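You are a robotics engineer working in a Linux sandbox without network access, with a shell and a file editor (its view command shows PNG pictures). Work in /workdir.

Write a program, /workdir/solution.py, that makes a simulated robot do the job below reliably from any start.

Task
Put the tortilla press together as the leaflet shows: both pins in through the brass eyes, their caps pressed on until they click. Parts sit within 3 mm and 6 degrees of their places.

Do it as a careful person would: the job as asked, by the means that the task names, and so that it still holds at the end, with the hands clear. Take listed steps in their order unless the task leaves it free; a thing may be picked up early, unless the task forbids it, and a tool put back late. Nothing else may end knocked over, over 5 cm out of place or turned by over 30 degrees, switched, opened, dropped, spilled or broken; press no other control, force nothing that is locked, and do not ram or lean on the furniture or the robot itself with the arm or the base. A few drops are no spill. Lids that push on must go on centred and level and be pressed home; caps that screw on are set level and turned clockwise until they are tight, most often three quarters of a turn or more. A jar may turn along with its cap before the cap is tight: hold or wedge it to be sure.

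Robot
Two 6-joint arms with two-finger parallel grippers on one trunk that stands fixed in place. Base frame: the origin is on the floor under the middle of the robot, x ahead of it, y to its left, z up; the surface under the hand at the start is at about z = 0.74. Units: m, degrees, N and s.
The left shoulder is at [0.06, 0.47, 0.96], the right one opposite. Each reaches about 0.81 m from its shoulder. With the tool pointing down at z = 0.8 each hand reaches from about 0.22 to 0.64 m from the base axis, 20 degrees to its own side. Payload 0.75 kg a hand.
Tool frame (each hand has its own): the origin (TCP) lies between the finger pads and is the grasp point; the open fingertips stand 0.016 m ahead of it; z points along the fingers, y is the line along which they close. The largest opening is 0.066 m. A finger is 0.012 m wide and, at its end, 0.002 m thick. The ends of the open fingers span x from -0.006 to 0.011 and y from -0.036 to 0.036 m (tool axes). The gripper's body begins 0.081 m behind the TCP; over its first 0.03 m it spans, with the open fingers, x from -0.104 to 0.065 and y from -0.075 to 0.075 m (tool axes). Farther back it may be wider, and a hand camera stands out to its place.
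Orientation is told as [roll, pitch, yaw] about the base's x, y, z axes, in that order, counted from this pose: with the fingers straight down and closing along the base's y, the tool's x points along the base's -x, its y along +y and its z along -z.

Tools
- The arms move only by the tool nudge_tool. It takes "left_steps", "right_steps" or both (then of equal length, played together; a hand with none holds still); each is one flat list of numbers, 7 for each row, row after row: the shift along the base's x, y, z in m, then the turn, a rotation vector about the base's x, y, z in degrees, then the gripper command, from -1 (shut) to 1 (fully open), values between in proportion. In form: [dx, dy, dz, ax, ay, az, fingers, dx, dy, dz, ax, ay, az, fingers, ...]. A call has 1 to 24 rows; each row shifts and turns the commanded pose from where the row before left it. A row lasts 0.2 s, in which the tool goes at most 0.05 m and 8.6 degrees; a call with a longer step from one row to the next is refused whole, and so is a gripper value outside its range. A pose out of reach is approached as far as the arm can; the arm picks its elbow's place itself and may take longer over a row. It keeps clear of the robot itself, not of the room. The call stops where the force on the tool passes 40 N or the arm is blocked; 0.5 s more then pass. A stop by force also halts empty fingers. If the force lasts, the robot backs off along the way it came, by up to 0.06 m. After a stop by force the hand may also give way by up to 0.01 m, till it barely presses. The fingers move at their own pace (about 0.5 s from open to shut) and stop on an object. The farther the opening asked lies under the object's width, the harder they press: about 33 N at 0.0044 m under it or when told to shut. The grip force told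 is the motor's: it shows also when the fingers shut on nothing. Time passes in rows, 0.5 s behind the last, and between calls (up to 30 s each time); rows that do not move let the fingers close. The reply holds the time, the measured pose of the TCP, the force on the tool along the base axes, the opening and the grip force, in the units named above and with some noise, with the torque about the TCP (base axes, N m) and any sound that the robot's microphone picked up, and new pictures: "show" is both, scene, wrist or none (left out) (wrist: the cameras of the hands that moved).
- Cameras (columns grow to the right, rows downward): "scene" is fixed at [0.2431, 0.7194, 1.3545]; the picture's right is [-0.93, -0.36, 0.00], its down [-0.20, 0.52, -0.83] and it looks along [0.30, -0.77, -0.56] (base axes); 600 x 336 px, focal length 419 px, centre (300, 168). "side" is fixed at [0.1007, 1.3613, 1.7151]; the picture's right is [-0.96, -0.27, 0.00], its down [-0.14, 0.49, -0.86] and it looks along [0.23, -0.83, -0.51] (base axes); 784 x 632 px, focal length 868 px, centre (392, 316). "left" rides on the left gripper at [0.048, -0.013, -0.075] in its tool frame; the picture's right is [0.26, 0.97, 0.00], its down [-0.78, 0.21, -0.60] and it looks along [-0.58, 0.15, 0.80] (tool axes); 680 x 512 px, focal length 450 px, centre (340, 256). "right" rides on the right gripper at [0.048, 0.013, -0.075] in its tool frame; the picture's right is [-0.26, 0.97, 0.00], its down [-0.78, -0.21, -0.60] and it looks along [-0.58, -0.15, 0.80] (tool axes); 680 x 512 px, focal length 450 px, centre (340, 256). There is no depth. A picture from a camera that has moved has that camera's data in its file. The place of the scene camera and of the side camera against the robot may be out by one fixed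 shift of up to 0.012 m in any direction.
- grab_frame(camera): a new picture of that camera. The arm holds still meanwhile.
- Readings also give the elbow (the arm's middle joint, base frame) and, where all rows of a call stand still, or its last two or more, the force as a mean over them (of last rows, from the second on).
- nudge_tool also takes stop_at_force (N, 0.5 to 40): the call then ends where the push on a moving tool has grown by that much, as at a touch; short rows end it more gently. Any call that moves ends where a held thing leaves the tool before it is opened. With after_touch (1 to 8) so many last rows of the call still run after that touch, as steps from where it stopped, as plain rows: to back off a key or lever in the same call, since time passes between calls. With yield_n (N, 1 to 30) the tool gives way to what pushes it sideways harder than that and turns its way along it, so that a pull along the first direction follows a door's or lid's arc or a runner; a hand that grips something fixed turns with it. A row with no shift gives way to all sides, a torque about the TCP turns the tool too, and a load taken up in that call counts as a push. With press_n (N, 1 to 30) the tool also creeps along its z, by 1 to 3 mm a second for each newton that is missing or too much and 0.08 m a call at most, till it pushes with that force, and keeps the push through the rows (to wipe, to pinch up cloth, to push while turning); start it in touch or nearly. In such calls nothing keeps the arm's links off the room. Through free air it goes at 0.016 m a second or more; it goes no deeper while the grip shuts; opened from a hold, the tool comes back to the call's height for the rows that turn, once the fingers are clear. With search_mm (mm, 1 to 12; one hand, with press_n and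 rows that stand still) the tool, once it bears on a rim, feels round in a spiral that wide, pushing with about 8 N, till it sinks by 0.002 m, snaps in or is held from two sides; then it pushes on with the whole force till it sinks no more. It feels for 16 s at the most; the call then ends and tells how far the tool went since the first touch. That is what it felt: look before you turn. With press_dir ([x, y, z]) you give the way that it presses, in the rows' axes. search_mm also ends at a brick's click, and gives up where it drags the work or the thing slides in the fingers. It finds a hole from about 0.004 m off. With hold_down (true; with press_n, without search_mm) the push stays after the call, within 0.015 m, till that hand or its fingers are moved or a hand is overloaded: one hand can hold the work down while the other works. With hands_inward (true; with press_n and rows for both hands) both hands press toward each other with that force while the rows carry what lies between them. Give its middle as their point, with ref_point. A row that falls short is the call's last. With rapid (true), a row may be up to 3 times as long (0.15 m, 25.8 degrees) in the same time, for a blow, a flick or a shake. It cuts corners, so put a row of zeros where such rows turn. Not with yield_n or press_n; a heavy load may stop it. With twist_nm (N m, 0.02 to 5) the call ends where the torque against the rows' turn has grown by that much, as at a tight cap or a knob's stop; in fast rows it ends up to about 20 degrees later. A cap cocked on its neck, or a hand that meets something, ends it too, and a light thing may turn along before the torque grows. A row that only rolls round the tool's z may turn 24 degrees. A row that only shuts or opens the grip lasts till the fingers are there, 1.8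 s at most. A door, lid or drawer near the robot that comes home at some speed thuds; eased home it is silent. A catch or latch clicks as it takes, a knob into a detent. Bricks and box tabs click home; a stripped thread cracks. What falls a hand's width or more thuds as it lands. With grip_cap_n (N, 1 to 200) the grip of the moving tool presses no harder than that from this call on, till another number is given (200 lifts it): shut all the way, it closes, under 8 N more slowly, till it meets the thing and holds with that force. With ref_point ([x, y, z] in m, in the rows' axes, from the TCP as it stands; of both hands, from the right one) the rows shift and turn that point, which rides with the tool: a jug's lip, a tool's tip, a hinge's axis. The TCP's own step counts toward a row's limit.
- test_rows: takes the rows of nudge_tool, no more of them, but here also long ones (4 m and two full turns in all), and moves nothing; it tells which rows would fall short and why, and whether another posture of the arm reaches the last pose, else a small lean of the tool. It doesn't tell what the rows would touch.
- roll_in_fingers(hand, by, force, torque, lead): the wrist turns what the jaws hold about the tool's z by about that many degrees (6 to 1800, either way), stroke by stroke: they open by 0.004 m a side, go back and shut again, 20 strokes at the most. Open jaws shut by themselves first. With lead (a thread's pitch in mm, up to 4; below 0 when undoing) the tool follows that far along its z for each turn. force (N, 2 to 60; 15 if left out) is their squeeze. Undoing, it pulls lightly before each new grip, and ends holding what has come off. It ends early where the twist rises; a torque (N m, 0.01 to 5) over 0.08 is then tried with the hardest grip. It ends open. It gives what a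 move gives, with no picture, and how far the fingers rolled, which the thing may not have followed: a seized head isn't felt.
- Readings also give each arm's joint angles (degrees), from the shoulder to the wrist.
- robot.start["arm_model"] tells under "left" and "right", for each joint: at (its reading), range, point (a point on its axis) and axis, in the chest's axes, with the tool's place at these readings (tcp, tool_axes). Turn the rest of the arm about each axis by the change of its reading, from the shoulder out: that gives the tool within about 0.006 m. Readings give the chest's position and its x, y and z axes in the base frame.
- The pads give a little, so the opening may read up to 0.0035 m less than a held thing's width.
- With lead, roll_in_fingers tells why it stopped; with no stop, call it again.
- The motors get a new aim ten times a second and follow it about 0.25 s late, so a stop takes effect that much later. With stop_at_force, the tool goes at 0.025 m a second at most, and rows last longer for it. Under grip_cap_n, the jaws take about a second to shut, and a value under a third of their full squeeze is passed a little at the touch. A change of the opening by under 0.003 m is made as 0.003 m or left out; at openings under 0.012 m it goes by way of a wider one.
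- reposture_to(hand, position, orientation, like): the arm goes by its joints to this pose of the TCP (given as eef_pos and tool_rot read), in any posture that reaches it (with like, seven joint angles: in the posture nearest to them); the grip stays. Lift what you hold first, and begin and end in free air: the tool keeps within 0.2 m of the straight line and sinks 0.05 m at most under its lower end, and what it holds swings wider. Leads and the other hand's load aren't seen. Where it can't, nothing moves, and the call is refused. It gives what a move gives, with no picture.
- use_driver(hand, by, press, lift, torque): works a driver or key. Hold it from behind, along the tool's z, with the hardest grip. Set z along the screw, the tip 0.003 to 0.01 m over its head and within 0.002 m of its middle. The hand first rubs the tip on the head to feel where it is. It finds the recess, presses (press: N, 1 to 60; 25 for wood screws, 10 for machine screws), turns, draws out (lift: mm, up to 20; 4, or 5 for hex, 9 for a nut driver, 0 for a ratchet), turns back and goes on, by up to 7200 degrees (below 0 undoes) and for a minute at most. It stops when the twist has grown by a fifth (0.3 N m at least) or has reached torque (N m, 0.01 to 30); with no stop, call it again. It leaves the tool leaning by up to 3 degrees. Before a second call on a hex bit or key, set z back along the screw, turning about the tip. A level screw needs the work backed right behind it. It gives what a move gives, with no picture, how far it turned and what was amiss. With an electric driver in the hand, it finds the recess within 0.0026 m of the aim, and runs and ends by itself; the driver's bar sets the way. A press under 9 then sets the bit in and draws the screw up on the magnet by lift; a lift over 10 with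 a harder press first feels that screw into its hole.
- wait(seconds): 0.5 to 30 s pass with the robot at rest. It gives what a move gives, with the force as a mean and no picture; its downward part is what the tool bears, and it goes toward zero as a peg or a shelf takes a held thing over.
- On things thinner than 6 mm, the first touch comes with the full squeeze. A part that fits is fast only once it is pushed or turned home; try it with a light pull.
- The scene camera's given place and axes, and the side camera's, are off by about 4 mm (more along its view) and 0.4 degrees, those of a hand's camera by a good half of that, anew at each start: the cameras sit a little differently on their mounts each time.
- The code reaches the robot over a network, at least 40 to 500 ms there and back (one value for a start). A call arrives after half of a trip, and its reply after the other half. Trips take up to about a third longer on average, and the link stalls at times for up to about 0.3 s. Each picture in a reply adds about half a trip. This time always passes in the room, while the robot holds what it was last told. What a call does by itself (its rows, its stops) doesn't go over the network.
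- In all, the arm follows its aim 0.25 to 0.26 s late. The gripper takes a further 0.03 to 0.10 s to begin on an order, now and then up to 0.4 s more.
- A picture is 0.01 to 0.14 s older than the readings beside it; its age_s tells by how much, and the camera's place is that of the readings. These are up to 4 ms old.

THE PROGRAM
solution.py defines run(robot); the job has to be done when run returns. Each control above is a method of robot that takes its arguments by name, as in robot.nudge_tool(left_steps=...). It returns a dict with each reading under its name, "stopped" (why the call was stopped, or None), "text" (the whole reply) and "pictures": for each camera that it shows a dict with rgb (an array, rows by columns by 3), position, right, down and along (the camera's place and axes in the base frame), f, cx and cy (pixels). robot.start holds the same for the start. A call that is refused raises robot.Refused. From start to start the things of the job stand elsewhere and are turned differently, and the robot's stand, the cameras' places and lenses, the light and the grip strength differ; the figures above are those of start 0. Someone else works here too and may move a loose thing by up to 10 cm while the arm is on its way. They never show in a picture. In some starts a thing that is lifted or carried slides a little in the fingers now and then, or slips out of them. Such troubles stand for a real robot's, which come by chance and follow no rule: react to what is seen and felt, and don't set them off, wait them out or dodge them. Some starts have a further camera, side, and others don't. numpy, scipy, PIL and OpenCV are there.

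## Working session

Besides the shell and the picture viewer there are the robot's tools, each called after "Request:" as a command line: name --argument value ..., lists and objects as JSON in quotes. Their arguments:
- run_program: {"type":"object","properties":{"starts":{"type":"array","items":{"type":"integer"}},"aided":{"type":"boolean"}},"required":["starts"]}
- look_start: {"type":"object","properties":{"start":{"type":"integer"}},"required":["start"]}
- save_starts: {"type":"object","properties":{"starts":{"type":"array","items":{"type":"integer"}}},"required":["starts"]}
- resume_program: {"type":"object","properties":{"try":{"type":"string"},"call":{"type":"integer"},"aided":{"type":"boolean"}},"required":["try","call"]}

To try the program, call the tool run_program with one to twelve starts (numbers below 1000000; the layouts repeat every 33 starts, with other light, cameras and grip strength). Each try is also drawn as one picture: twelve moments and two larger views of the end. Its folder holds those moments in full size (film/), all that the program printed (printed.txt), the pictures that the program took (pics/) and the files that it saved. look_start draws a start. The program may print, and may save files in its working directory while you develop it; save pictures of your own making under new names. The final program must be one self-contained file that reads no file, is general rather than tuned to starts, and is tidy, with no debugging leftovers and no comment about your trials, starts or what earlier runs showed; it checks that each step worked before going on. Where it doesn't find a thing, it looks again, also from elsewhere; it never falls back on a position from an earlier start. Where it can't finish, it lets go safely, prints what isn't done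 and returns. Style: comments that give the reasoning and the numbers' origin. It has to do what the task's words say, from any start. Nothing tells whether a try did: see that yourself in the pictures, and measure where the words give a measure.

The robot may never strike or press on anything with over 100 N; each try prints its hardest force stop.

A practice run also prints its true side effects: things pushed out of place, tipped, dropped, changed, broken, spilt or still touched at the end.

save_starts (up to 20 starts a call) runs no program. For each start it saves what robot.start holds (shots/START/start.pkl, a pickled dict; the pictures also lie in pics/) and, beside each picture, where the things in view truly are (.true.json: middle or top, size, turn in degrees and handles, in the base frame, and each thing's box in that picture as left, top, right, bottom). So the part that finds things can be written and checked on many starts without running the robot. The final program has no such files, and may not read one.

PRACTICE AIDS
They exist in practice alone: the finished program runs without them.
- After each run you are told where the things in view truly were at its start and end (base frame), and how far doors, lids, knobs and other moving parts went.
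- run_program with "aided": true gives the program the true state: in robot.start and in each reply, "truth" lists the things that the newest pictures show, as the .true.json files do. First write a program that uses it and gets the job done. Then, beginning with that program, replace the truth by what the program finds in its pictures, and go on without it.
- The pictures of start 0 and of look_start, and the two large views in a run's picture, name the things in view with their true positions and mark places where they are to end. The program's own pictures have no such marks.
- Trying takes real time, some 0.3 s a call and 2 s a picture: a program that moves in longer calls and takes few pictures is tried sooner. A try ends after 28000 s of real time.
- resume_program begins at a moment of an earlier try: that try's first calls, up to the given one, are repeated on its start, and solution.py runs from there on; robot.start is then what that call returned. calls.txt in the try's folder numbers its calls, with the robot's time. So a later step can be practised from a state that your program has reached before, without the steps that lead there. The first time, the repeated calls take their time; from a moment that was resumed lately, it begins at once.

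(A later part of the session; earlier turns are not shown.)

View /workdir/tmp/m1.png

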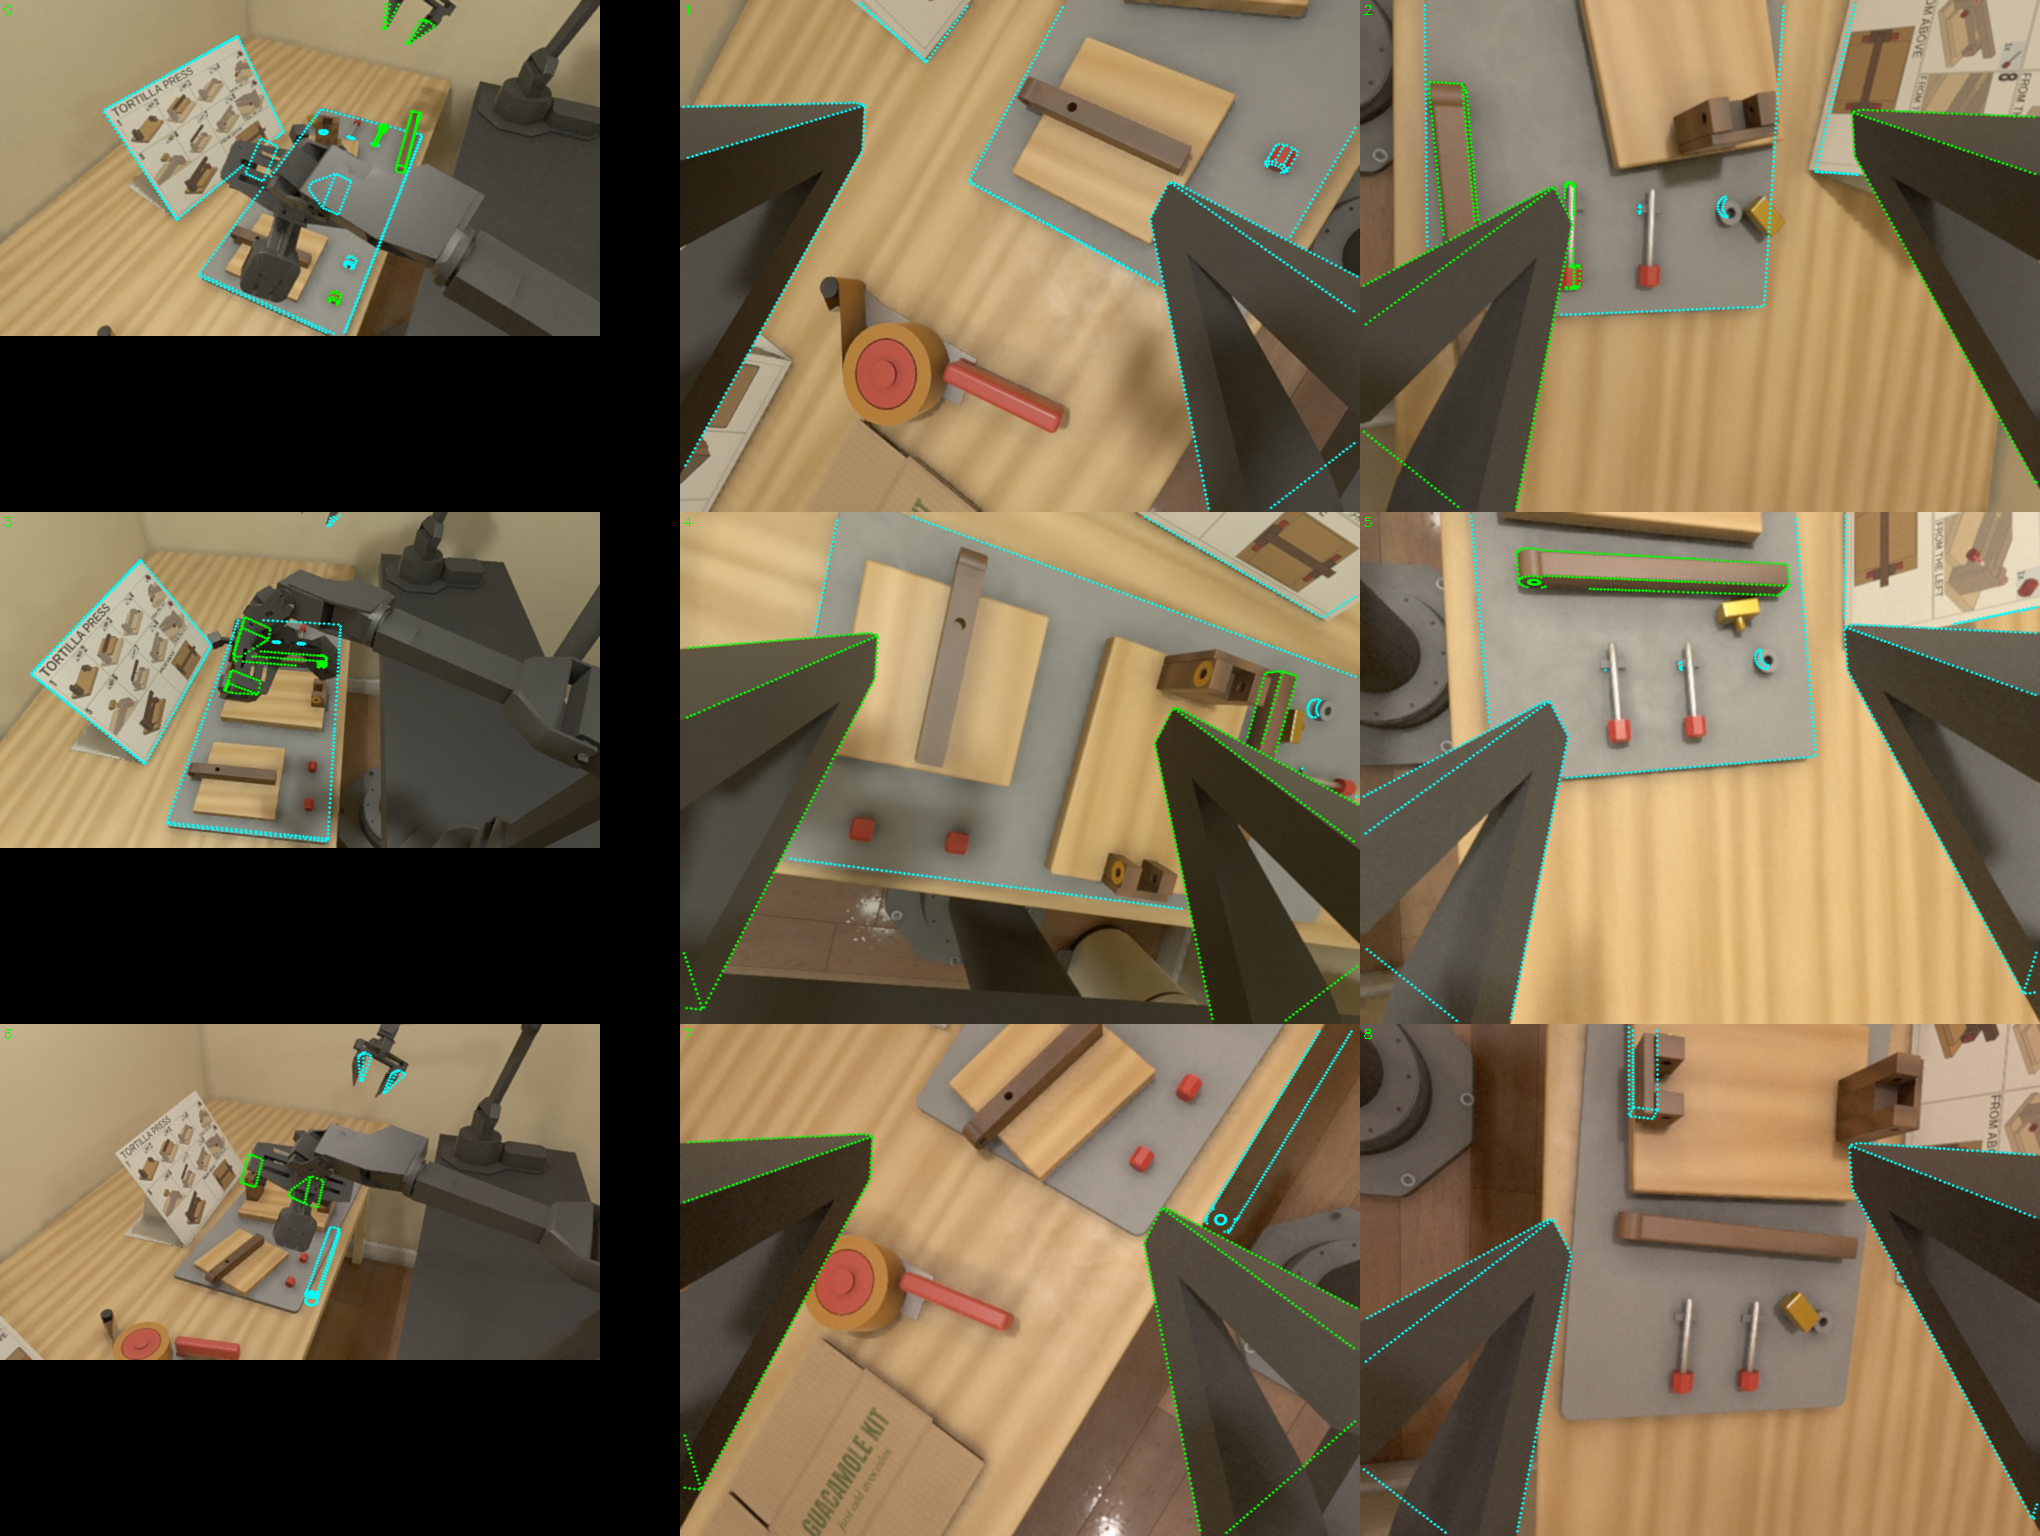

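```bash
cd /workdir && ls -la . src dev runs && wc -l src/* dev/*.py && cat src/10_geom.py src/20_models.py
```

```text
.:
total 100
drwxr-xr-x  9 agent agent  4096 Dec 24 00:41 .
drwxr-xr-x 22 root  root   4096 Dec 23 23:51 ..
drwxr-xr-x  2 agent agent  4096 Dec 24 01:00 dev
-rw-r--r--  1 agent agent   787 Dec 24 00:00 mont.py
drwxr-xr-x  2 agent agent  4096 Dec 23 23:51 pics
drwxr-xr-x 20 agent agent  4096 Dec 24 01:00 runs
drwxr-xr-x 35 agent agent  4096 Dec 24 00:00 shots
-rw-r--r--  1 agent agent 58424 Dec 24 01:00 solution.py
drwxr-xr-x  2 agent agent  4096 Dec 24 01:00 src
drwxr-xr-x  3 agent agent  4096 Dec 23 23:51 start0
drwxr-xr-x  2 agent agent  4096 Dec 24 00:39 tmp

dev:
total 84
drwxr-xr-x 2 agent agent 4096 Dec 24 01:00 .
drwxr-xr-x 9 agent agent 4096 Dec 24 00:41 ..
-rw-r--r-- 1 agent agent  237 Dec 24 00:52 build.py
-rw-r--r-- 1 agent agent 4062 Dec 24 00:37 cal2.py
-rw-r--r-- 1 agent agent 3233 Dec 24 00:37 cal3.py
-rw-r--r-- 1 agent agent 2253 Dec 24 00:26 cal_arm.py
-rw-r--r-- 1 agent agent 1347 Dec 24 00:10 cal_base.py
-rw-r--r-- 1 agent agent 2398 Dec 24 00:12 cal_parts.py
-rw-r--r-- 1 agent agent  690 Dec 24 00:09 crop.py
-rw-r--r-- 1 agent agent 7154 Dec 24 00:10 geo0.py
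-rw-r--r-- 1 agent agent 1351 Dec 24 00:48 grip_view.py
-rw-r--r-- 1 agent agent 4157 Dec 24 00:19 k0.py
-rw-r--r-- 1 agent agent 2041 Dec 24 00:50 lib.py
-rw-r--r-- 1 agent agent 2818 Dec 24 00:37 models_p.py
-rw-r--r-- 1 agent agent 1132 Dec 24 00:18 plot.py
-rw-r--r-- 1 agent agent 1243 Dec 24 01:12 t_find.py
-rw-r--r-- 1 agent agent  907 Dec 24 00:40 top.py
-rw-r--r-- 1 agent agent 2120 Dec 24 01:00 x_servo.py
-rw-r--r-- 1 agent agent 1802 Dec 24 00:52 x_survey.py

runs:
total 80
drwxr-xr-x 20 agent agent 4096 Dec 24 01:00 .
drwxr-xr-x  9 agent agent 4096 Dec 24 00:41 ..
drwxr-xr-x  4 agent agent 4096 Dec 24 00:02 003_start24
drwxr-xr-x  4 agent agent 4096 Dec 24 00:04 004_start28
drwxr-xr-x  4 agent agent 4096 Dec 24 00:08 005_start61
drwxr-xr-x  4 agent agent 4096 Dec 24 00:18 006_start61
drwxr-xr-x  4 agent agent 4096 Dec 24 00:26 007_start19
drwxr-xr-x  4 agent agent 4096 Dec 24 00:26 007_start30
drwxr-xr-x  4 agent agent 4096 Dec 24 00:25 007_start52
drwxr-xr-x  4 agent agent 4096 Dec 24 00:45 008_start16
drwxr-xr-x  4 agent agent 4096 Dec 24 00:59 009_start35
drwxr-xr-x  4 agent agent 4096 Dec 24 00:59 009_start39
drwxr-xr-x  4 agent agent 4096 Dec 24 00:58 009_start42
drwxr-xr-x  4 agent agent 4096 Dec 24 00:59 009_start44
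drwxr-xr-x  4 agent agent 4096 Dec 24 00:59 009_start46
drwxr-xr-x  4 agent agent 4096 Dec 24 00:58 009_start54
drwxr-xr-x  4 agent agent 4096 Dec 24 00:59 009_start55
drwxr-xr-x  4 agent agent 4096 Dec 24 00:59 009_start56
drwxr-xr-x  4 agent agent 4096 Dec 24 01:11 010_start34
drwxr-xr-x  4 agent agent 4096 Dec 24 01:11 010_start40

src:
total 76
drwxr-xr-x 2 agent agent  4096 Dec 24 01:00 .
drwxr-xr-x 9 agent agent  4096 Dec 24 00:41 ..
-rw-r--r-- 1 agent agent  9267 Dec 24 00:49 10_geom.py
-rw-r--r-- 1 agent agent  3909 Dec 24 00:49 20_models.py
-rw-r--r-- 1 agent agent 14457 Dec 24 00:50 30_vision.py
-rw-r--r-- 1 agent agent 15464 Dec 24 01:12 40_world.py
-rw-r--r-- 1 agent agent  4599 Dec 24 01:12 50_arm.py
-rw-r--r-- 1 agent agent  5219 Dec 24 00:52 60_plan.py
-rw-r--r-- 1 agent agent  3870 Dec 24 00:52 70_rig.py
  231 src/10_geom.py
   65 src/20_models.py
  252 src/30_vision.py
  321 src/40_world.py
  101 src/50_arm.py
   96 src/60_plan.py
   82 src/70_rig.py
    5 dev/build.py
   54 dev/cal2.py
   47 dev/cal3.py
   35 dev/cal_arm.py
   18 dev/cal_base.py
   37 dev/cal_parts.py
   14 dev/crop.py
  117 dev/geo0.py
   21 dev/grip_view.py
   73 dev/k0.py
   34 dev/lib.py
   45 dev/models_p.py
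   15 dev/plot.py
   20 dev/t_find.py
   16 dev/top.py
   34 dev/x_servo.py
   27 dev/x_survey.py
 1760 total
"""Puts the tortilla press together in the leaflet's order: top plate, hinge pin, its cap, wear
block, lever, lever pin, its cap.

The arms' readings are degrees off, and the fits have about a millimetre of play. So the edges of
small models of the parts are fitted to the pictures, and one Kalman filter learns from these fits
both where the parts are and how each arm errs. Every placing is aimed with the held part and its
seat in the same picture, and is looked at again afterwards.

Lengths are in mm and angles in degrees; only the calls to the robot use metres. A pose is a 4 x 4
matrix. A twist is a shift followed by a rotation vector.
"""
import functools
import itertools

import cv2
import numpy as np
from scipy.spatial.transform import Rotation

# ---------------------------------------------------------------------------------- geometry

RAD = np.pi / 180
X, Y, Z = np.eye(3)


def unit(v):
    v = np.asarray(v, float)
    return v / np.maximum(np.linalg.norm(v, axis=-1, keepdims=True), 1e-12)


def length(v):
    return np.linalg.norm(v, axis=-1)


def wrap(angle):
    return (angle + 180) % 360 - 180


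def angle_between(a, b):
    return np.arccos(np.clip((unit(a) * unit(b)).sum(-1), -1, 1)) / RAD


def grid(*axes):
    """Every combination of the given values, one to a row."""
    return np.stack(np.meshgrid(*axes, indexing="ij"), -1).reshape(-1, len(axes))


def pose(rotation, position=(0, 0, 0)):
    """Like the next five functions, this works on stacks as well."""
    rotation, position = np.asarray(rotation), np.asarray(position)
    T = np.zeros(np.broadcast_shapes(rotation.shape[:-2], position.shape[:-1]) + (4, 4))
    T[..., :3, :3], T[..., :3, 3], T[..., 3, 3] = rotation, position, 1
    return T


def shift(x=0.0, y=0.0, z=0.0):
    return pose(np.eye(3), np.stack(np.broadcast_arrays(x, y, z), -1))


def turn(axis, angle):
    """The pose that turns about the axis 'x', 'y' or 'z'."""
    i, j = {"x": (1, 2), "y": (2, 0), "z": (0, 1)}[axis]
    angle = np.asarray(angle) * RAD
    T = np.zeros(angle.shape + (4, 4)) + np.eye(4)
    T[..., i, i] = T[..., j, j] = np.cos(angle)
    T[..., j, i], T[..., i, j] = np.sin(angle), -np.sin(angle)
    return T


def inverse(T):
    back = T[..., :3, :3].swapaxes(-1, -2)
    return pose(back, -(back @ T[..., :3, 3:])[..., 0])


def apply(T, points):
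    points = np.asarray(points, float)
    return points @ T[..., :3, :3].swapaxes(-1, -2) + (T[..., None, :3, 3] if points.ndim > 1 else T[..., :3, 3])


def yaw_of(T):
    return np.arctan2(T[..., 1, 0], T[..., 0, 0]) / RAD


def twist_pose(twist, about=(0, 0, 0)):
    """The pose that turns by the twist about the given point and then shifts."""
    twist = np.asarray(twist, float)
    R = cv2.Rodrigues(twist[3:] * RAD)[0]
    return pose(R, twist[:3] + about - R @ about)


def twist_of(T):
    return np.r_[T[:3, 3], Rotation.from_matrix(T[:3, :3]).as_rotvec() / RAD]


def difference(A, B):
    """The shift and the turn, in the outer axes, that take pose B to pose A."""
    return np.r_[A[:3, 3] - B[:3, 3], twist_of(A @ inverse(B))[3:]]


def between(A, B, share):
    return twist_pose(difference(B, A) * share, A[:3, 3]) @ A


def aligned(T, own, wanted, about=(0, 0, 0)):
    """T after the least turn about its point `about` that lays its direction `own` along `wanted`."""
    now = T[:3, :3] @ own
    return twist_pose(np.r_[0, 0, 0, unit(np.cross(now, wanted)) * angle_between(now, wanted)], apply(T, about)) @ T


def adjoint(T):
    """Takes a twist told in the frame T to the same motion told in the outer frame."""
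    x, y, z = T[:3, 3] * RAD
    A = np.zeros((6, 6))
    A[:3, :3] = A[3:, 3:] = T[:3, :3]
    A[:3, 3:] = np.array([[0, -z, y], [z, 0, -x], [-y, x, 0]]) @ T[:3, :3]
    return A


WOOD, WALNUT, RED, BRASS, STEEL, GREY, PAPER, HOLE, ROBOT, UNKNOWN = range(10)


class Solid:
    """A convex body of one colour between two parallel rings of corners; a mark is only painted on.

    Each row of `edges` holds a piece's two ends, the normals of the two faces that meet there, the
    radius it is rounded with, and whether it only stands for a smooth surface.
    """

    def __init__(self, colour, a, b, bevel=0.0, mark=False):
        self.a, self.b = a, b = np.array(a, float), np.array(b, float)
        self.colour, self.bevel, self.mark = colour, bevel, mark
        self.centre = (a + b).mean(0) / 2
        self.radius = length(np.vstack([a, b]) - self.centre).max()
        sides = unit(np.cross(np.roll(a, -1, 0) - a, b - a))
        sides *= np.sign(((a - self.centre) * sides).sum(1))[:, None]
        axis = unit(np.cross(a[1] - a[0], a[2] - a[0]))
        axis *= np.sign(axis @ (b[0] - a[0]))
        self.normals = np.vstack([sides, -axis, axis])
        self.offsets = np.r_[(sides * a).sum(1), -axis @ a[0], axis @ b[0]]

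    def edges(self):
        a, b, sides, axis = self.a, self.b, self.normals[:-2], self.normals[-1]
        rows = []
        for i in range(len(a)):
            lines = [(b[i - 1], b[i], axis if self.mark else sides[i - 1], axis, False)]
            if not self.mark:
                lines += [(a[i - 1], a[i], sides[i - 1], -axis, False),
                          (a[i], b[i], sides[i], sides[i - 1], len(a) > 8)]
            for p, q, n1, n2, smooth in lines:
                ends = np.linspace(p, q, int(length(q - p) / max(10, self.radius / 12)) + 2)
                rows += [[*u, *v, *n1, *n2, self.bevel, smooth] for u, v in zip(ends, ends[1:])]
        return np.array(rows)

    def skin(self):
        """Points over the surface, nearer together than the thinnest part is wide."""
        def spaced(p, q):
            return np.linspace(p, q, int(length(q - p).max() / 16) + 2)
        if len(self.a) > 4:
            ends = [ring[::len(ring) // 8] for ring in (self.a, self.b)]
            return spaced(*ends).reshape(-1, 3)
        rails = spaced(self.a, self.b).swapaxes(0, 1)
        cloud = spaced(spaced(rails[0], rails[1]), spaced(rails[3], rails[2]))
        outer = np.ones(cloud.shape[:3], bool)
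        outer[1:-1, 1:-1, 1:-1] = False
        return cloud[outer]


def box(colour, xs, ys, zs, bevel=0.0, top=None):
    """A box from its three spans; `top` gives other x and y spans for its second end."""
    def ring(x, y, z):
        return [(x[0], y[0], z), (x[1], y[0], z), (x[1], y[1], z), (x[0], y[1], z)]
    return Solid(colour, ring(xs, ys, zs[0]), ring(*(top or (xs, ys)), zs[1]), bevel)


def rod(colour, axis, span, radius, at=(0, 0), sides=24, end_radius=None, mark=False):
    """A cylinder or cone along an axis. With eight sides the radius is that of the flats."""
    angles = (np.arange(sides) + 0.5) * 2 * np.pi / sides
    outward = np.c_[np.cos(angles), np.sin(angles)] / np.cos(np.pi / sides) ** (1 if sides == 8 else 0.6)
    rings = [np.insert(at + r * outward, "xyz".index(axis), end, 1)
             for r, end in zip((radius, end_radius or radius), span)]
    return Solid(colour, *rings, mark=mark)


def hole(axis, level, facing, radius, at=(0, 0)):
    """The mouth of a hole, as a dark disc on a face."""
    return rod(HOLE, axis, (level, level + 0.02 * facing), radius, at, mark=True)


def skin_of(solids):
    return np.vstack([solid.skin for solid in solids if not solid.mark])


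def gap(points, bodies, limit=40.0):
    """The least distance, up to the limit, from each set of points to bodies given as (solids, pose)."""
    flat = points.reshape(-1, 3).astype(np.float32)
    squares = (flat * flat).sum(1)
    least = np.full(len(flat), limit, np.float32)
    for solids, T in bodies:
        for solid in solids:
            if not solid.mark:
                centre = apply(T, solid.centre).astype(np.float32)
                near = np.nonzero(squares - flat @ (2 * centre) < (solid.radius + limit) ** 2 - centre @ centre)[0]
                normals = (solid.normals @ T[:3, :3].T).astype(np.float32)
                beyond = normals @ flat[near].T - (solid.offsets + normals @ T[:3, 3]).astype(np.float32)[:, None]
                least[near] = np.minimum(least[near], beyond.max(0))
    return least.reshape(points.shape[:-1]).min(-1)


def cast(bodies, rays):
    """Distance, colour and normal of what each ray from the origin meets first."""
    distance = np.full(len(rays), np.inf)
    colour = np.full(len(rays), UNKNOWN)
    normal = np.zeros((len(rays), 3))
    for solids, T in bodies:
        eye, local = inverse(T)[:3, 3], rays @ T[:3, :3]
        for solid in solids:
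            to = solid.centre - eye
            near = np.nonzero(to @ to - np.maximum(local @ to, 0) ** 2 < solid.radius ** 2)[0]
            if not len(near):
                continue
            slope = solid.normals @ local[near].T + 1e-12
            crossing = (solid.offsets - solid.normals @ eye)[:, None] / slope
            entries = np.where(slope < 0, crossing, -np.inf)
            entry = entries.max(0)
            hit = (entry > 0) & (entry < np.where(slope > 0, crossing, np.inf).min(0)) & (entry < distance[near])
            distance[near[hit]], colour[near[hit]] = entry[hit], solid.colour
            normal[near[hit]] = solid.normals[entries[:, hit].argmax(0)] @ T[:3, :3].T
    return distance, colour, normal


# ------------------------------------------------------------------------------------ models
# The sizes are the kit's and the robot's own, measured on close pictures.

TABLE, BOARD = 740.0, 752.0
HINGE = shift(0, 104, 52)             # the two bores in the base's frame; the brass eyes are at +x
FULCRUM = shift(0, -100, 93.2)
SOCKET = shift(0, -53.5, 40)          # the peg hole in the top plate's frame
CHEEK = 31.0                          # a fork's outer faces, from its middle
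TIP = -84.0                           # a pin's tip, from the middle of its head


def fork(bore, half, wall, wall_top):
    y, z = at = bore[1:3, 3]
    return [box(WALNUT, (13, CHEEK), (y - half, y + half), (24, z + half), 1),
            box(WALNUT, (-CHEEK, -13), (y - half, y + half), (24, z + half), 1),
            box(WALNUT, (-CHEEK, CHEEK), wall, (24, wall_top), 1),
            rod(BRASS, "x", (CHEEK, CHEEK + 0.3), 11.6, at, mark=True), hole("x", CHEEK + 0.3, 1, 4.8, at),
            hole("x", 13, -1, 4.6, at), hole("x", -13, 1, 4.6, at), hole("x", -CHEEK, -1, 4.6, at)]


MODELS = {
    # The board carries a ring for the block and a rest for each pin.
    "board": [box(GREY, (-340, 340), (-165, 165), (0, 12), 2), rod(GREY, "z", (12, 24), 11, (230, 111)),
              box(GREY, (233, 241), (15, 35), (12, 18)), box(GREY, (233, 241), (-60, -40), (12, 18))],
    "leaflet": [box(PAPER, (-211, 211), (-95.5, -94), (0, 268), top=((-211, 211), (51.5, 53)))],
    "base": [box(WOOD, (-90, 90), (-125, 125), (2, 24), 2), *fork(HINGE, 12, (116.3, 124.5), 60),
             *fork(FULCRUM, 13, (-122, -113.5), 101.4), box(WALNUT, (-13, 13), (-113, -87), (24, 80.2), 1)],
    # The top plate's origin lies under its bore, the lever's in its bore.
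    "plate": [box(WOOD, (-85, 85), (-188, -19), (0, 16), 2), box(WALNUT, (-12, 12), (-178, 0), (16, 40), 1.2),
              rod(WALNUT, "x", (-12, 12), 11.8, (0, 28)), hole("x", 12, 1, 4.5, (0, 28)),
              hole("x", -12, -1, 4.5, (0, 28)), hole("z", 40, 1, 5.2, SOCKET[:2, 3])],
    "lever": [box(WALNUT, (-12, 12), (7.5, 250), (-13, 13), 3.2), rod(WALNUT, "x", (-12, 12), 12.9),
              hole("x", 12, 1, 4.7), hole("x", -12, -1, 4.7)],
    "block": [box(BRASS, (-12, 12), (-20, 20), (0, 16), 1.6), rod(BRASS, "z", (-12, 0), 4.8)],
    "pin": [rod(RED, "x", (-10, 8), 10, sides=8), rod(RED, "x", (8, 10), 10, sides=8, end_radius=8.3),
            rod(STEEL, "x", (-10, TIP + 2.5), 4), rod(STEEL, "x", (TIP + 2.5, TIP), 4, end_radius=2.5)],
    "cap": [rod(RED, "x", (-8, 10), 10, sides=8), rod(RED, "x", (-8, -10), 10, sides=8, end_radius=8),
            hole("x", 10, 1, 4.2)],
}

# The ways a thing can lie on a level surface, the commonest first.
RESTS = {
    "board": [shift()], "leaflet": [shift()], "base": [shift()], "plate": [shift()],
    "lever": [shift(z=13), shift(z=12) @ turn("y", 90)],
    "block": [shift(z=12), shift(z=12) @ turn("y", 90), shift(z=20) @ turn("x", 90),
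              shift(z=12.4) @ turn("x", 38), shift(z=16) @ turn("x", 180)],
    "pin": [shift(z=10), shift(z=10.9) @ turn("y", -4.8)],
    "cap": [shift(z=10), shift(z=10) @ turn("y", 90), shift(z=10) @ turn("y", -90)],
}

PALM = [box(ROBOT, (-22, 22), (-75, 75), (-102, -81)), rod(ROBOT, "z", (-220, -102), 33, sides=8),
        box(ROBOT, (-104, -55), (-22, 22), (-140, -88)), box(ROBOT, (-55, -22), (-18, 18), (-135, -110)),
        box(ROBOT, (22, 65), (-26, 26), (-102, -72))]


@functools.lru_cache(maxsize=None)
def fingers(width):
    """Two tapering fingers, which pinch at their tips, and the knuckles behind them."""
    def span(side, inner, outer):
        return side * (width / 2 + inner), side * (width / 2 + outer)
    return ([box(ROBOT, (-0.45, 9.5), span(side, 0.1, 2), (16.1, -45), top=((-22, 22), span(side, 6, 28.1)))
             for side in (-1, 1)] +
            [box(ROBOT, (-23, 27), span(side, 4, 30), (-81, -45)) for side in (-1, 1)])
```

```bash
cd /workdir && cat src/30_vision.py
```

```text
# ------------------------------------------------------------------------------------ vision

# With r, g, b as logarithms counted from the grey board's, the ranges of brightness r, yellowness
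# g - b and redness (r - g) - (g - b) / 3. Shade is yellowish here, and leaves that redness alone.
COLOURS = {
    WOOD: ((-0.7, 1.2), (0.22, 0.85), (0.05, 0.15)), WALNUT: ((-1.6, 0.15), (0.05, 0.9), (0.11, 0.36)),
    RED: ((-1.4, 1.2), (-0.2, 0.7), (0.42, 3.0)), BRASS: ((-1.2, 1.2), (0.72, 4.0), (-0.8, 0.06)),
    STEEL: ((-1.2, 1.2), (-0.1, 0.45), (-0.04, 0.1)), GREY: ((-1.1, 0.3), (-0.05, 0.2), (-0.025, 0.035)),
    PAPER: ((-0.3, 1.2), (0.0, 0.25), (-0.02, 0.05)), HOLE: ((-4.0, -1.0), (-1.0, 3.0), (-1.0, 2.0)),
    ROBOT: ((-4.0, -0.5), (-0.2, 0.5), (-0.08, 0.16)),
}
COLOUR_SLACK = (0.3, 0.1, 0.04)
BOARD_RGB = np.log([126.0, 119.0, 105.0])


class Picture:
    """One picture, with the measures that fitting needs. Points are told in the camera's frame."""

    def __init__(self, camera, data):
        self.camera = camera
        self.f = data["f"]
        self.middle = np.array([data["cx"], data["cy"]]) - 0.5
        self.rgb = cv2.GaussianBlur(np.asarray(data["rgb"], np.float32), (0, 0), 0.7)
        self.size = np.array(self.rgb.shape[1::-1])
        self.tone = np.log(self.rgb + 20)
        self.logs = np.log(self.rgb + 6)

    def likeness(self):
        """For each colour and pixel, from 0 to 1, whether the pixel could be of that colour."""
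        r, g, b = cv2.split(self.logs - self.camera.grey.astype(np.float32))
        measures = r, g - b, (r - g) - (g - b) / 3
        maps = np.ones((UNKNOWN + 1,) + r.shape, np.float32)
        for colour, ranges in COLOURS.items():
            for value, (low, high), slack in zip(measures, ranges, COLOUR_SLACK):
                maps[colour] *= np.clip(1 + np.minimum(value - low, high - value) / slack, 0, 1)
        return maps

    def like(self, colour, pixels):
        x, y = (np.clip(pixels[..., i] + 0.5, 0, self.size[i] - 1).astype(np.int32) for i in (0, 1))
        return self.likeness[colour, y, x]

    def project(self, points):
        return self.middle + self.f * points[..., :2] / np.maximum(points[..., 2:], 1.0)

    def rays(self, pixels):
        return unit(np.c_[(pixels - self.middle) / self.f, np.ones(len(pixels))])

    def holds(self, pixels, margin=3):
        x, y = pixels[..., 0], pixels[..., 1]
        return (x >= margin) & (y >= margin) & (x < self.size[0] - margin) & (y < self.size[1] - margin)


def read(image, pixels):
    """An image's values at a two-dimensional array of fractional pixels."""
    return cv2.remap(image, pixels.astype(np.float32), None, cv2.INTER_LINEAR, borderMode=cv2.BORDER_REPLICATE)


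class Outline:
    """Points along those edges of a model that should show in a picture, about 5 px apart."""

    def __init__(self, picture, solids, T, others, spacing=5.0):
        self.picture = picture
        edges = np.vstack([solid.edges for solid in solids])
        eye = inverse(T)[:3, 3]
        view = eye - edges[:, :3]
        front1, front2 = (view * edges[:, 6:9]).sum(1) > 0, (view * edges[:, 9:12]).sum(1) > 0
        start, end = apply(T, edges[:, :3]), apply(T, edges[:, 3:6])
        a, b = picture.project(start), picture.project(end)
        shown = np.where(edges[:, 13] > 0, front1 ^ front2, front1 | front2)
        shown &= (np.minimum(start[:, 2], end[:, 2]) > 15) & (picture.holds(a) | picture.holds(b))
        counts = np.where(shown, np.ceil(length(b - a) / spacing), 0).astype(int)
        row = np.repeat(np.arange(len(edges)), counts)
        share = (np.arange(len(row)) - (np.cumsum(counts) - counts)[row] + 0.5) / counts[row]
        edges, crease = edges[row], (front1 & front2)[row]
        points = edges[:, :3] + share[:, None] * (edges[:, 3:6] - edges[:, :3])
        along = unit((b - a)[row])
        across = np.c_[-along[:, 1], along[:, 0]]
        seen = apply(T, points)
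        pixels = picture.project(seen)

        # What lies on the edge and just beside it tells whether it is hidden, or only a seam.
        sides = np.vstack([pixels + k * across for k in (-1.5, 0, 1.5)])
        distance, colour, normal = (v.reshape(3, len(row), *v.shape[1:])
                                    for v in cast([(solids, T)] + others, picture.rays(sides)))
        alike = colour[0] == colour[2]
        keep = picture.holds(pixels) & (distance[1] > length(seen) - 0.6)
        keep &= ~(alike & (((normal[0] * normal[2]).sum(1) > 0.8) | (colour[0] == UNKNOWN)))
        if solids[0].colour != ROBOT:
            # The robot's model is rough: stay well clear of it.
            robot = [body for body in others if body[0][0].colour == ROBOT]
            around = np.vstack([pixels + 5 * step for step in (across, -across, along, -along)])
            keep &= cast(robot, picture.rays(around))[0].reshape(4, len(row)).min(0) > length(seen) + 3

        # A rounded edge shows where the line of sight grazes it, or else in the middle of its arc.
        n1, n2, sight = edges[:, 6:9], edges[:, 9:12], eye - points
        grazed = unit(n1 * abs((sight * n2).sum(1))[:, None] + n2 * abs((sight * n1).sum(1))[:, None])
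        points = points + edges[:, 12:13] * (np.where(crease[:, None], unit(n1 + n2), grazed) - n1 - n2)
        trust = np.where(crease & (edges[:, 12] > 0.8), 0.15, np.where(alike, 0.4, 1.0))
        self.points, self.across, self.colours = points[keep], across[keep], colour[::2].T[keep]
        self.weights = (trust * length(b - a)[row] / counts[row] / spacing)[keep]

    def motion(self, T):
        """The points' pixels, and how these move with a twist of the model."""
        seen = apply(T, self.points)
        pixels = self.picture.project(seen)
        slopes = (self.picture.f * T[:2, :3] - (pixels - self.picture.middle)[..., None] * T[2, :3])
        slopes /= seen[:, 2, None, None]
        return pixels, np.concatenate([slopes, np.cross(self.points[:, None], slopes) * RAD], -1)

    def evidence(self, pixels, reach, which=slice(None)):
        """From 0 to 1, how much each place looks like its edge, by the pixels that far to either side."""
        picture, step, colours = self.picture, reach * self.across[which], self.colours[which]
        change = read(picture.tone, pixels - step) - read(picture.tone, pixels + step)
        contrast = np.einsum("ijk,ijk->ij", change, change)
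        fitting = (0.15 + 0.85 * picture.like(colours[:, 0], pixels - step)) \
            * (0.15 + 0.85 * picture.like(colours[:, 1], pixels + step))
        # Grain and noise make steps of about a tenth in tone.
        return np.where(picture.holds(pixels, 1), fitting * contrast / (contrast + 0.12 ** 2), 0.3)

    def match(self, pixels, reach):
        """How far across each point the likeliest edge lies, and the evidence for it."""
        offsets = np.arange(-np.ceil(reach) - 1.5, np.ceil(reach) + 1.6, 0.5)
        line = pixels + offsets[:, None, None] * self.across
        along = self.across[:, ::-1] * (1, -1)
        profile = sum(read(self.picture.rgb, line + k * along) for k in (-1.3, 0, 1.3))
        slope = length(profile[2:] - profile[:-2])
        before, here, after = slope[:-2], slope[1:-1], slope[2:]
        evidence = self.evidence(line[2:-2], 1.8) * ((here >= before) & (here > after))
        best = (evidence * here ** 0.25 * np.exp(-(offsets[2:-2, None] / reach) ** 2)).argmax(0), np.arange(len(pixels))
        bend = np.minimum(before - 2 * here + after, -1e-6)[best]
        return offsets[2:-2][best[0]] + np.clip(0.25 * (before - after)[best] / bend, -0.5, 0.5), evidence[best]

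    def scan(self, T, spread):
        """The best few twists on a grid over all that the covariance `spread` lets the picture show."""
        pixels, motion = self.motion(T)
        which = np.searchsorted(np.cumsum(self.weights), (np.arange(80) + 0.5) / 80 * self.weights.sum())
        values, vectors = np.linalg.eigh(spread)
        root = vectors * np.sqrt(np.maximum(values, 0))
        moves = np.einsum("ij,ijk->ik", self.across[which], motion[which]) @ root
        _, sizes, modes = np.linalg.svd(moves / np.sqrt(len(which)), full_matrices=False)
        step = 3.0
        while np.prod(2 * np.round(3 * sizes / step) + 1) > 20000:
            step *= 1.15
        counts = np.round(3 * sizes / step)
        trials = grid(*(np.arange(-n, n + 1) for n in counts))
        sigmas = trials * step / np.maximum(sizes, 1e-6)
        trials, sigmas = trials[length(sigmas) < 3.8], sigmas[length(sigmas) < 3.8]
        twists = sigmas @ modes @ root.T
        moved = pixels[which] + (twists @ motion[which].reshape(-1, 6).T).reshape(len(twists), -1, 2)
        scores = self.evidence(moved, 0.5 + 0.6 * step, which).mean(1) - 0.004 * length(sigmas) ** 2
        found, least = [], 0.85 * scores.max()
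        while len(found) < 3 and scores.max() >= least:
            found.append(twists[scores.argmax()])
            scores[length(trials - trials[scores.argmax()]) < 2.3] = -1
        return found, step


class Fit:
    """The pose in the camera's frame at which a model best matches a picture.

    The prior is the pose T with the covariance `spread` of a twist in the model's own frame; the
    first, coarse search goes over `search` if that is given. The outline's `size` in points tells
    how much of the model is in view, and `quality` how well it matches, from 0 to 1.
    """

    def __init__(self, picture, solids, T, spread, others, search=None):
        self.picture, self.solids, self.prior, self.others = picture, solids, T, others
        self.firmness = np.linalg.inv(spread + 1e-6 * np.eye(6))
        outline = Outline(picture, solids, T, others)
        self.pose, self.size, self.quality = T, outline.weights.sum(), 0.0
        if self.size < 3:
            return
        self.centre = np.average(outline.points, 0, outline.weights)
        self.extent = 2 + np.average(length(outline.points - self.centre), 0, outline.weights)
        twists, step = outline.scan(T, spread if search is None else search)
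        tries = [self.refine(outline, T @ twist_pose(twist), (1.6 * step, step, 3)) for twist in twists]
        T = max(tries, key=lambda found: found[1])[0]
        for reaches in ((4, 3, 2), (2, 1.5)):
            outline = Outline(picture, solids, T, others)
            if outline.weights.sum() < 3:
                return
            T, support, self.information, self.pull = self.refine(outline, T, reaches)
        self.pose, self.size = T, outline.weights.sum()
        self.quality = support * self.agreement()

    def refine(self, outline, T, reaches):
        """Gauss-Newton steps toward the edges found within ever smaller reaches (px)."""
        for reach in reaches:
            pixels, motion = outline.motion(T)
            rows = np.einsum("ij,ijk->ik", outline.across, motion)
            offsets, evidence = outline.match(pixels, reach)
            done, step = twist_of(inverse(self.prior) @ T), np.zeros(6)
            for scale in (reach, reach / 2, reach / 3):
                # An edge is found to about 0.6 px; one far from the rest counts for less.
                weights = outline.weights * evidence / (1 + ((offsets - rows @ step) / scale) ** 2) / 0.6 ** 2
                information = rows.T @ (rows * weights[:, None])
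                pull = rows.T @ (weights * offsets) + information @ done
                step = np.linalg.solve(information + self.firmness, pull) - done
            T = T @ twist_pose(step)
        support = np.average(evidence * np.exp(-((offsets - rows @ step) / 1.6) ** 2), weights=outline.weights)
        return T, support, information, pull

    def agreement(self):
        """How well the colours inside the outline suit the model; a small patch counts for more than its area."""
        corners = self.picture.project(apply(self.pose, np.vstack([[*s.a, *s.b] for s in self.solids])))
        low, high = np.clip([corners.min(0), corners.max(0)], 0, self.picture.size - 1)
        pixels = grid(*np.linspace(low, high, 36).T)
        rays = self.picture.rays(pixels)
        distance, colour, _ = cast([(self.solids, self.pose)], rays)
        shown = distance < cast(self.others, rays)[0]
        if not shown.any():
            return 0.0
        weights = np.bincount(colour[shown])[colour[shown]] ** -0.5
        return np.average(self.picture.like(colour[shown], pixels[shown]), weights=weights)


@functools.lru_cache(maxsize=None)
def top_view(kind, rest):
    """Points on top of a resting thing, by colour; under UNKNOWN, points on the ground around it."""
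    skin = apply(RESTS[kind][rest], skin_of(MODELS[kind]))
    low, high = skin.min(0)[:2], skin.max(0)[:2]
    eye = np.array([0, 0, 1e5])
    rays = unit(grid(*np.linspace(low + 3, high - 3, 31).T, [0]) - eye)
    distance, colour, _ = cast([(MODELS[kind], shift(*-eye) @ RESTS[kind][rest])], rays)
    groups = {c: eye + rays[colour == c] * distance[colour == c, None] for c in set(colour) - {UNKNOWN, HOLE}}
    groups = {c: np.random.default_rng(0).permutation(points)[:40] for c, points in groups.items()}
    margin = 7 + 0.02 * (high - low).min()
    rim = np.ones((7, 7), bool)
    rim[1:-1, 1:-1] = False
    return {**groups, UNKNOWN: grid(*np.linspace(low - margin, high + margin, 7).T, [0])[rim.ravel()]}


def rank_by_colour(picture, kind, rest, places, count):
    """Of the places where a thing might rest, the few unlike ones where the picture has its colours."""
    groups, main = top_view(kind, rest), MODELS[kind][0].colour
    seen, scores = inverse(picture.camera.pose) @ places, np.ones(len(places))
    for colour, points in groups.items():
        for part in np.array_split(np.nonzero(scores > 0.2)[0], 1 + len(places) // 5000):
            pixels = picture.project(apply(seen[part], points))
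            like = 1 - 0.8 * picture.like(main, pixels) if colour == UNKNOWN else picture.like(colour, pixels)
            scores[part] *= np.where(picture.holds(pixels), like, 0.5).mean(1)
    corners = apply(places, groups[UNKNOWN][[0, -1]])
    apart = 8 + 0.1 * length(groups[UNKNOWN][0] - groups[UNKNOWN][-1])
    found, least = [], max(0.15, 0.6 * scores.max(initial=0))
    while len(found) < count and scores.max(initial=0) > least:
        best = scores.argmax()
        found.append((scores[best], places[best] @ RESTS[kind][rest]))
        scores[length(corners - corners[best]).max(1) < apart] = 0
    return found
```

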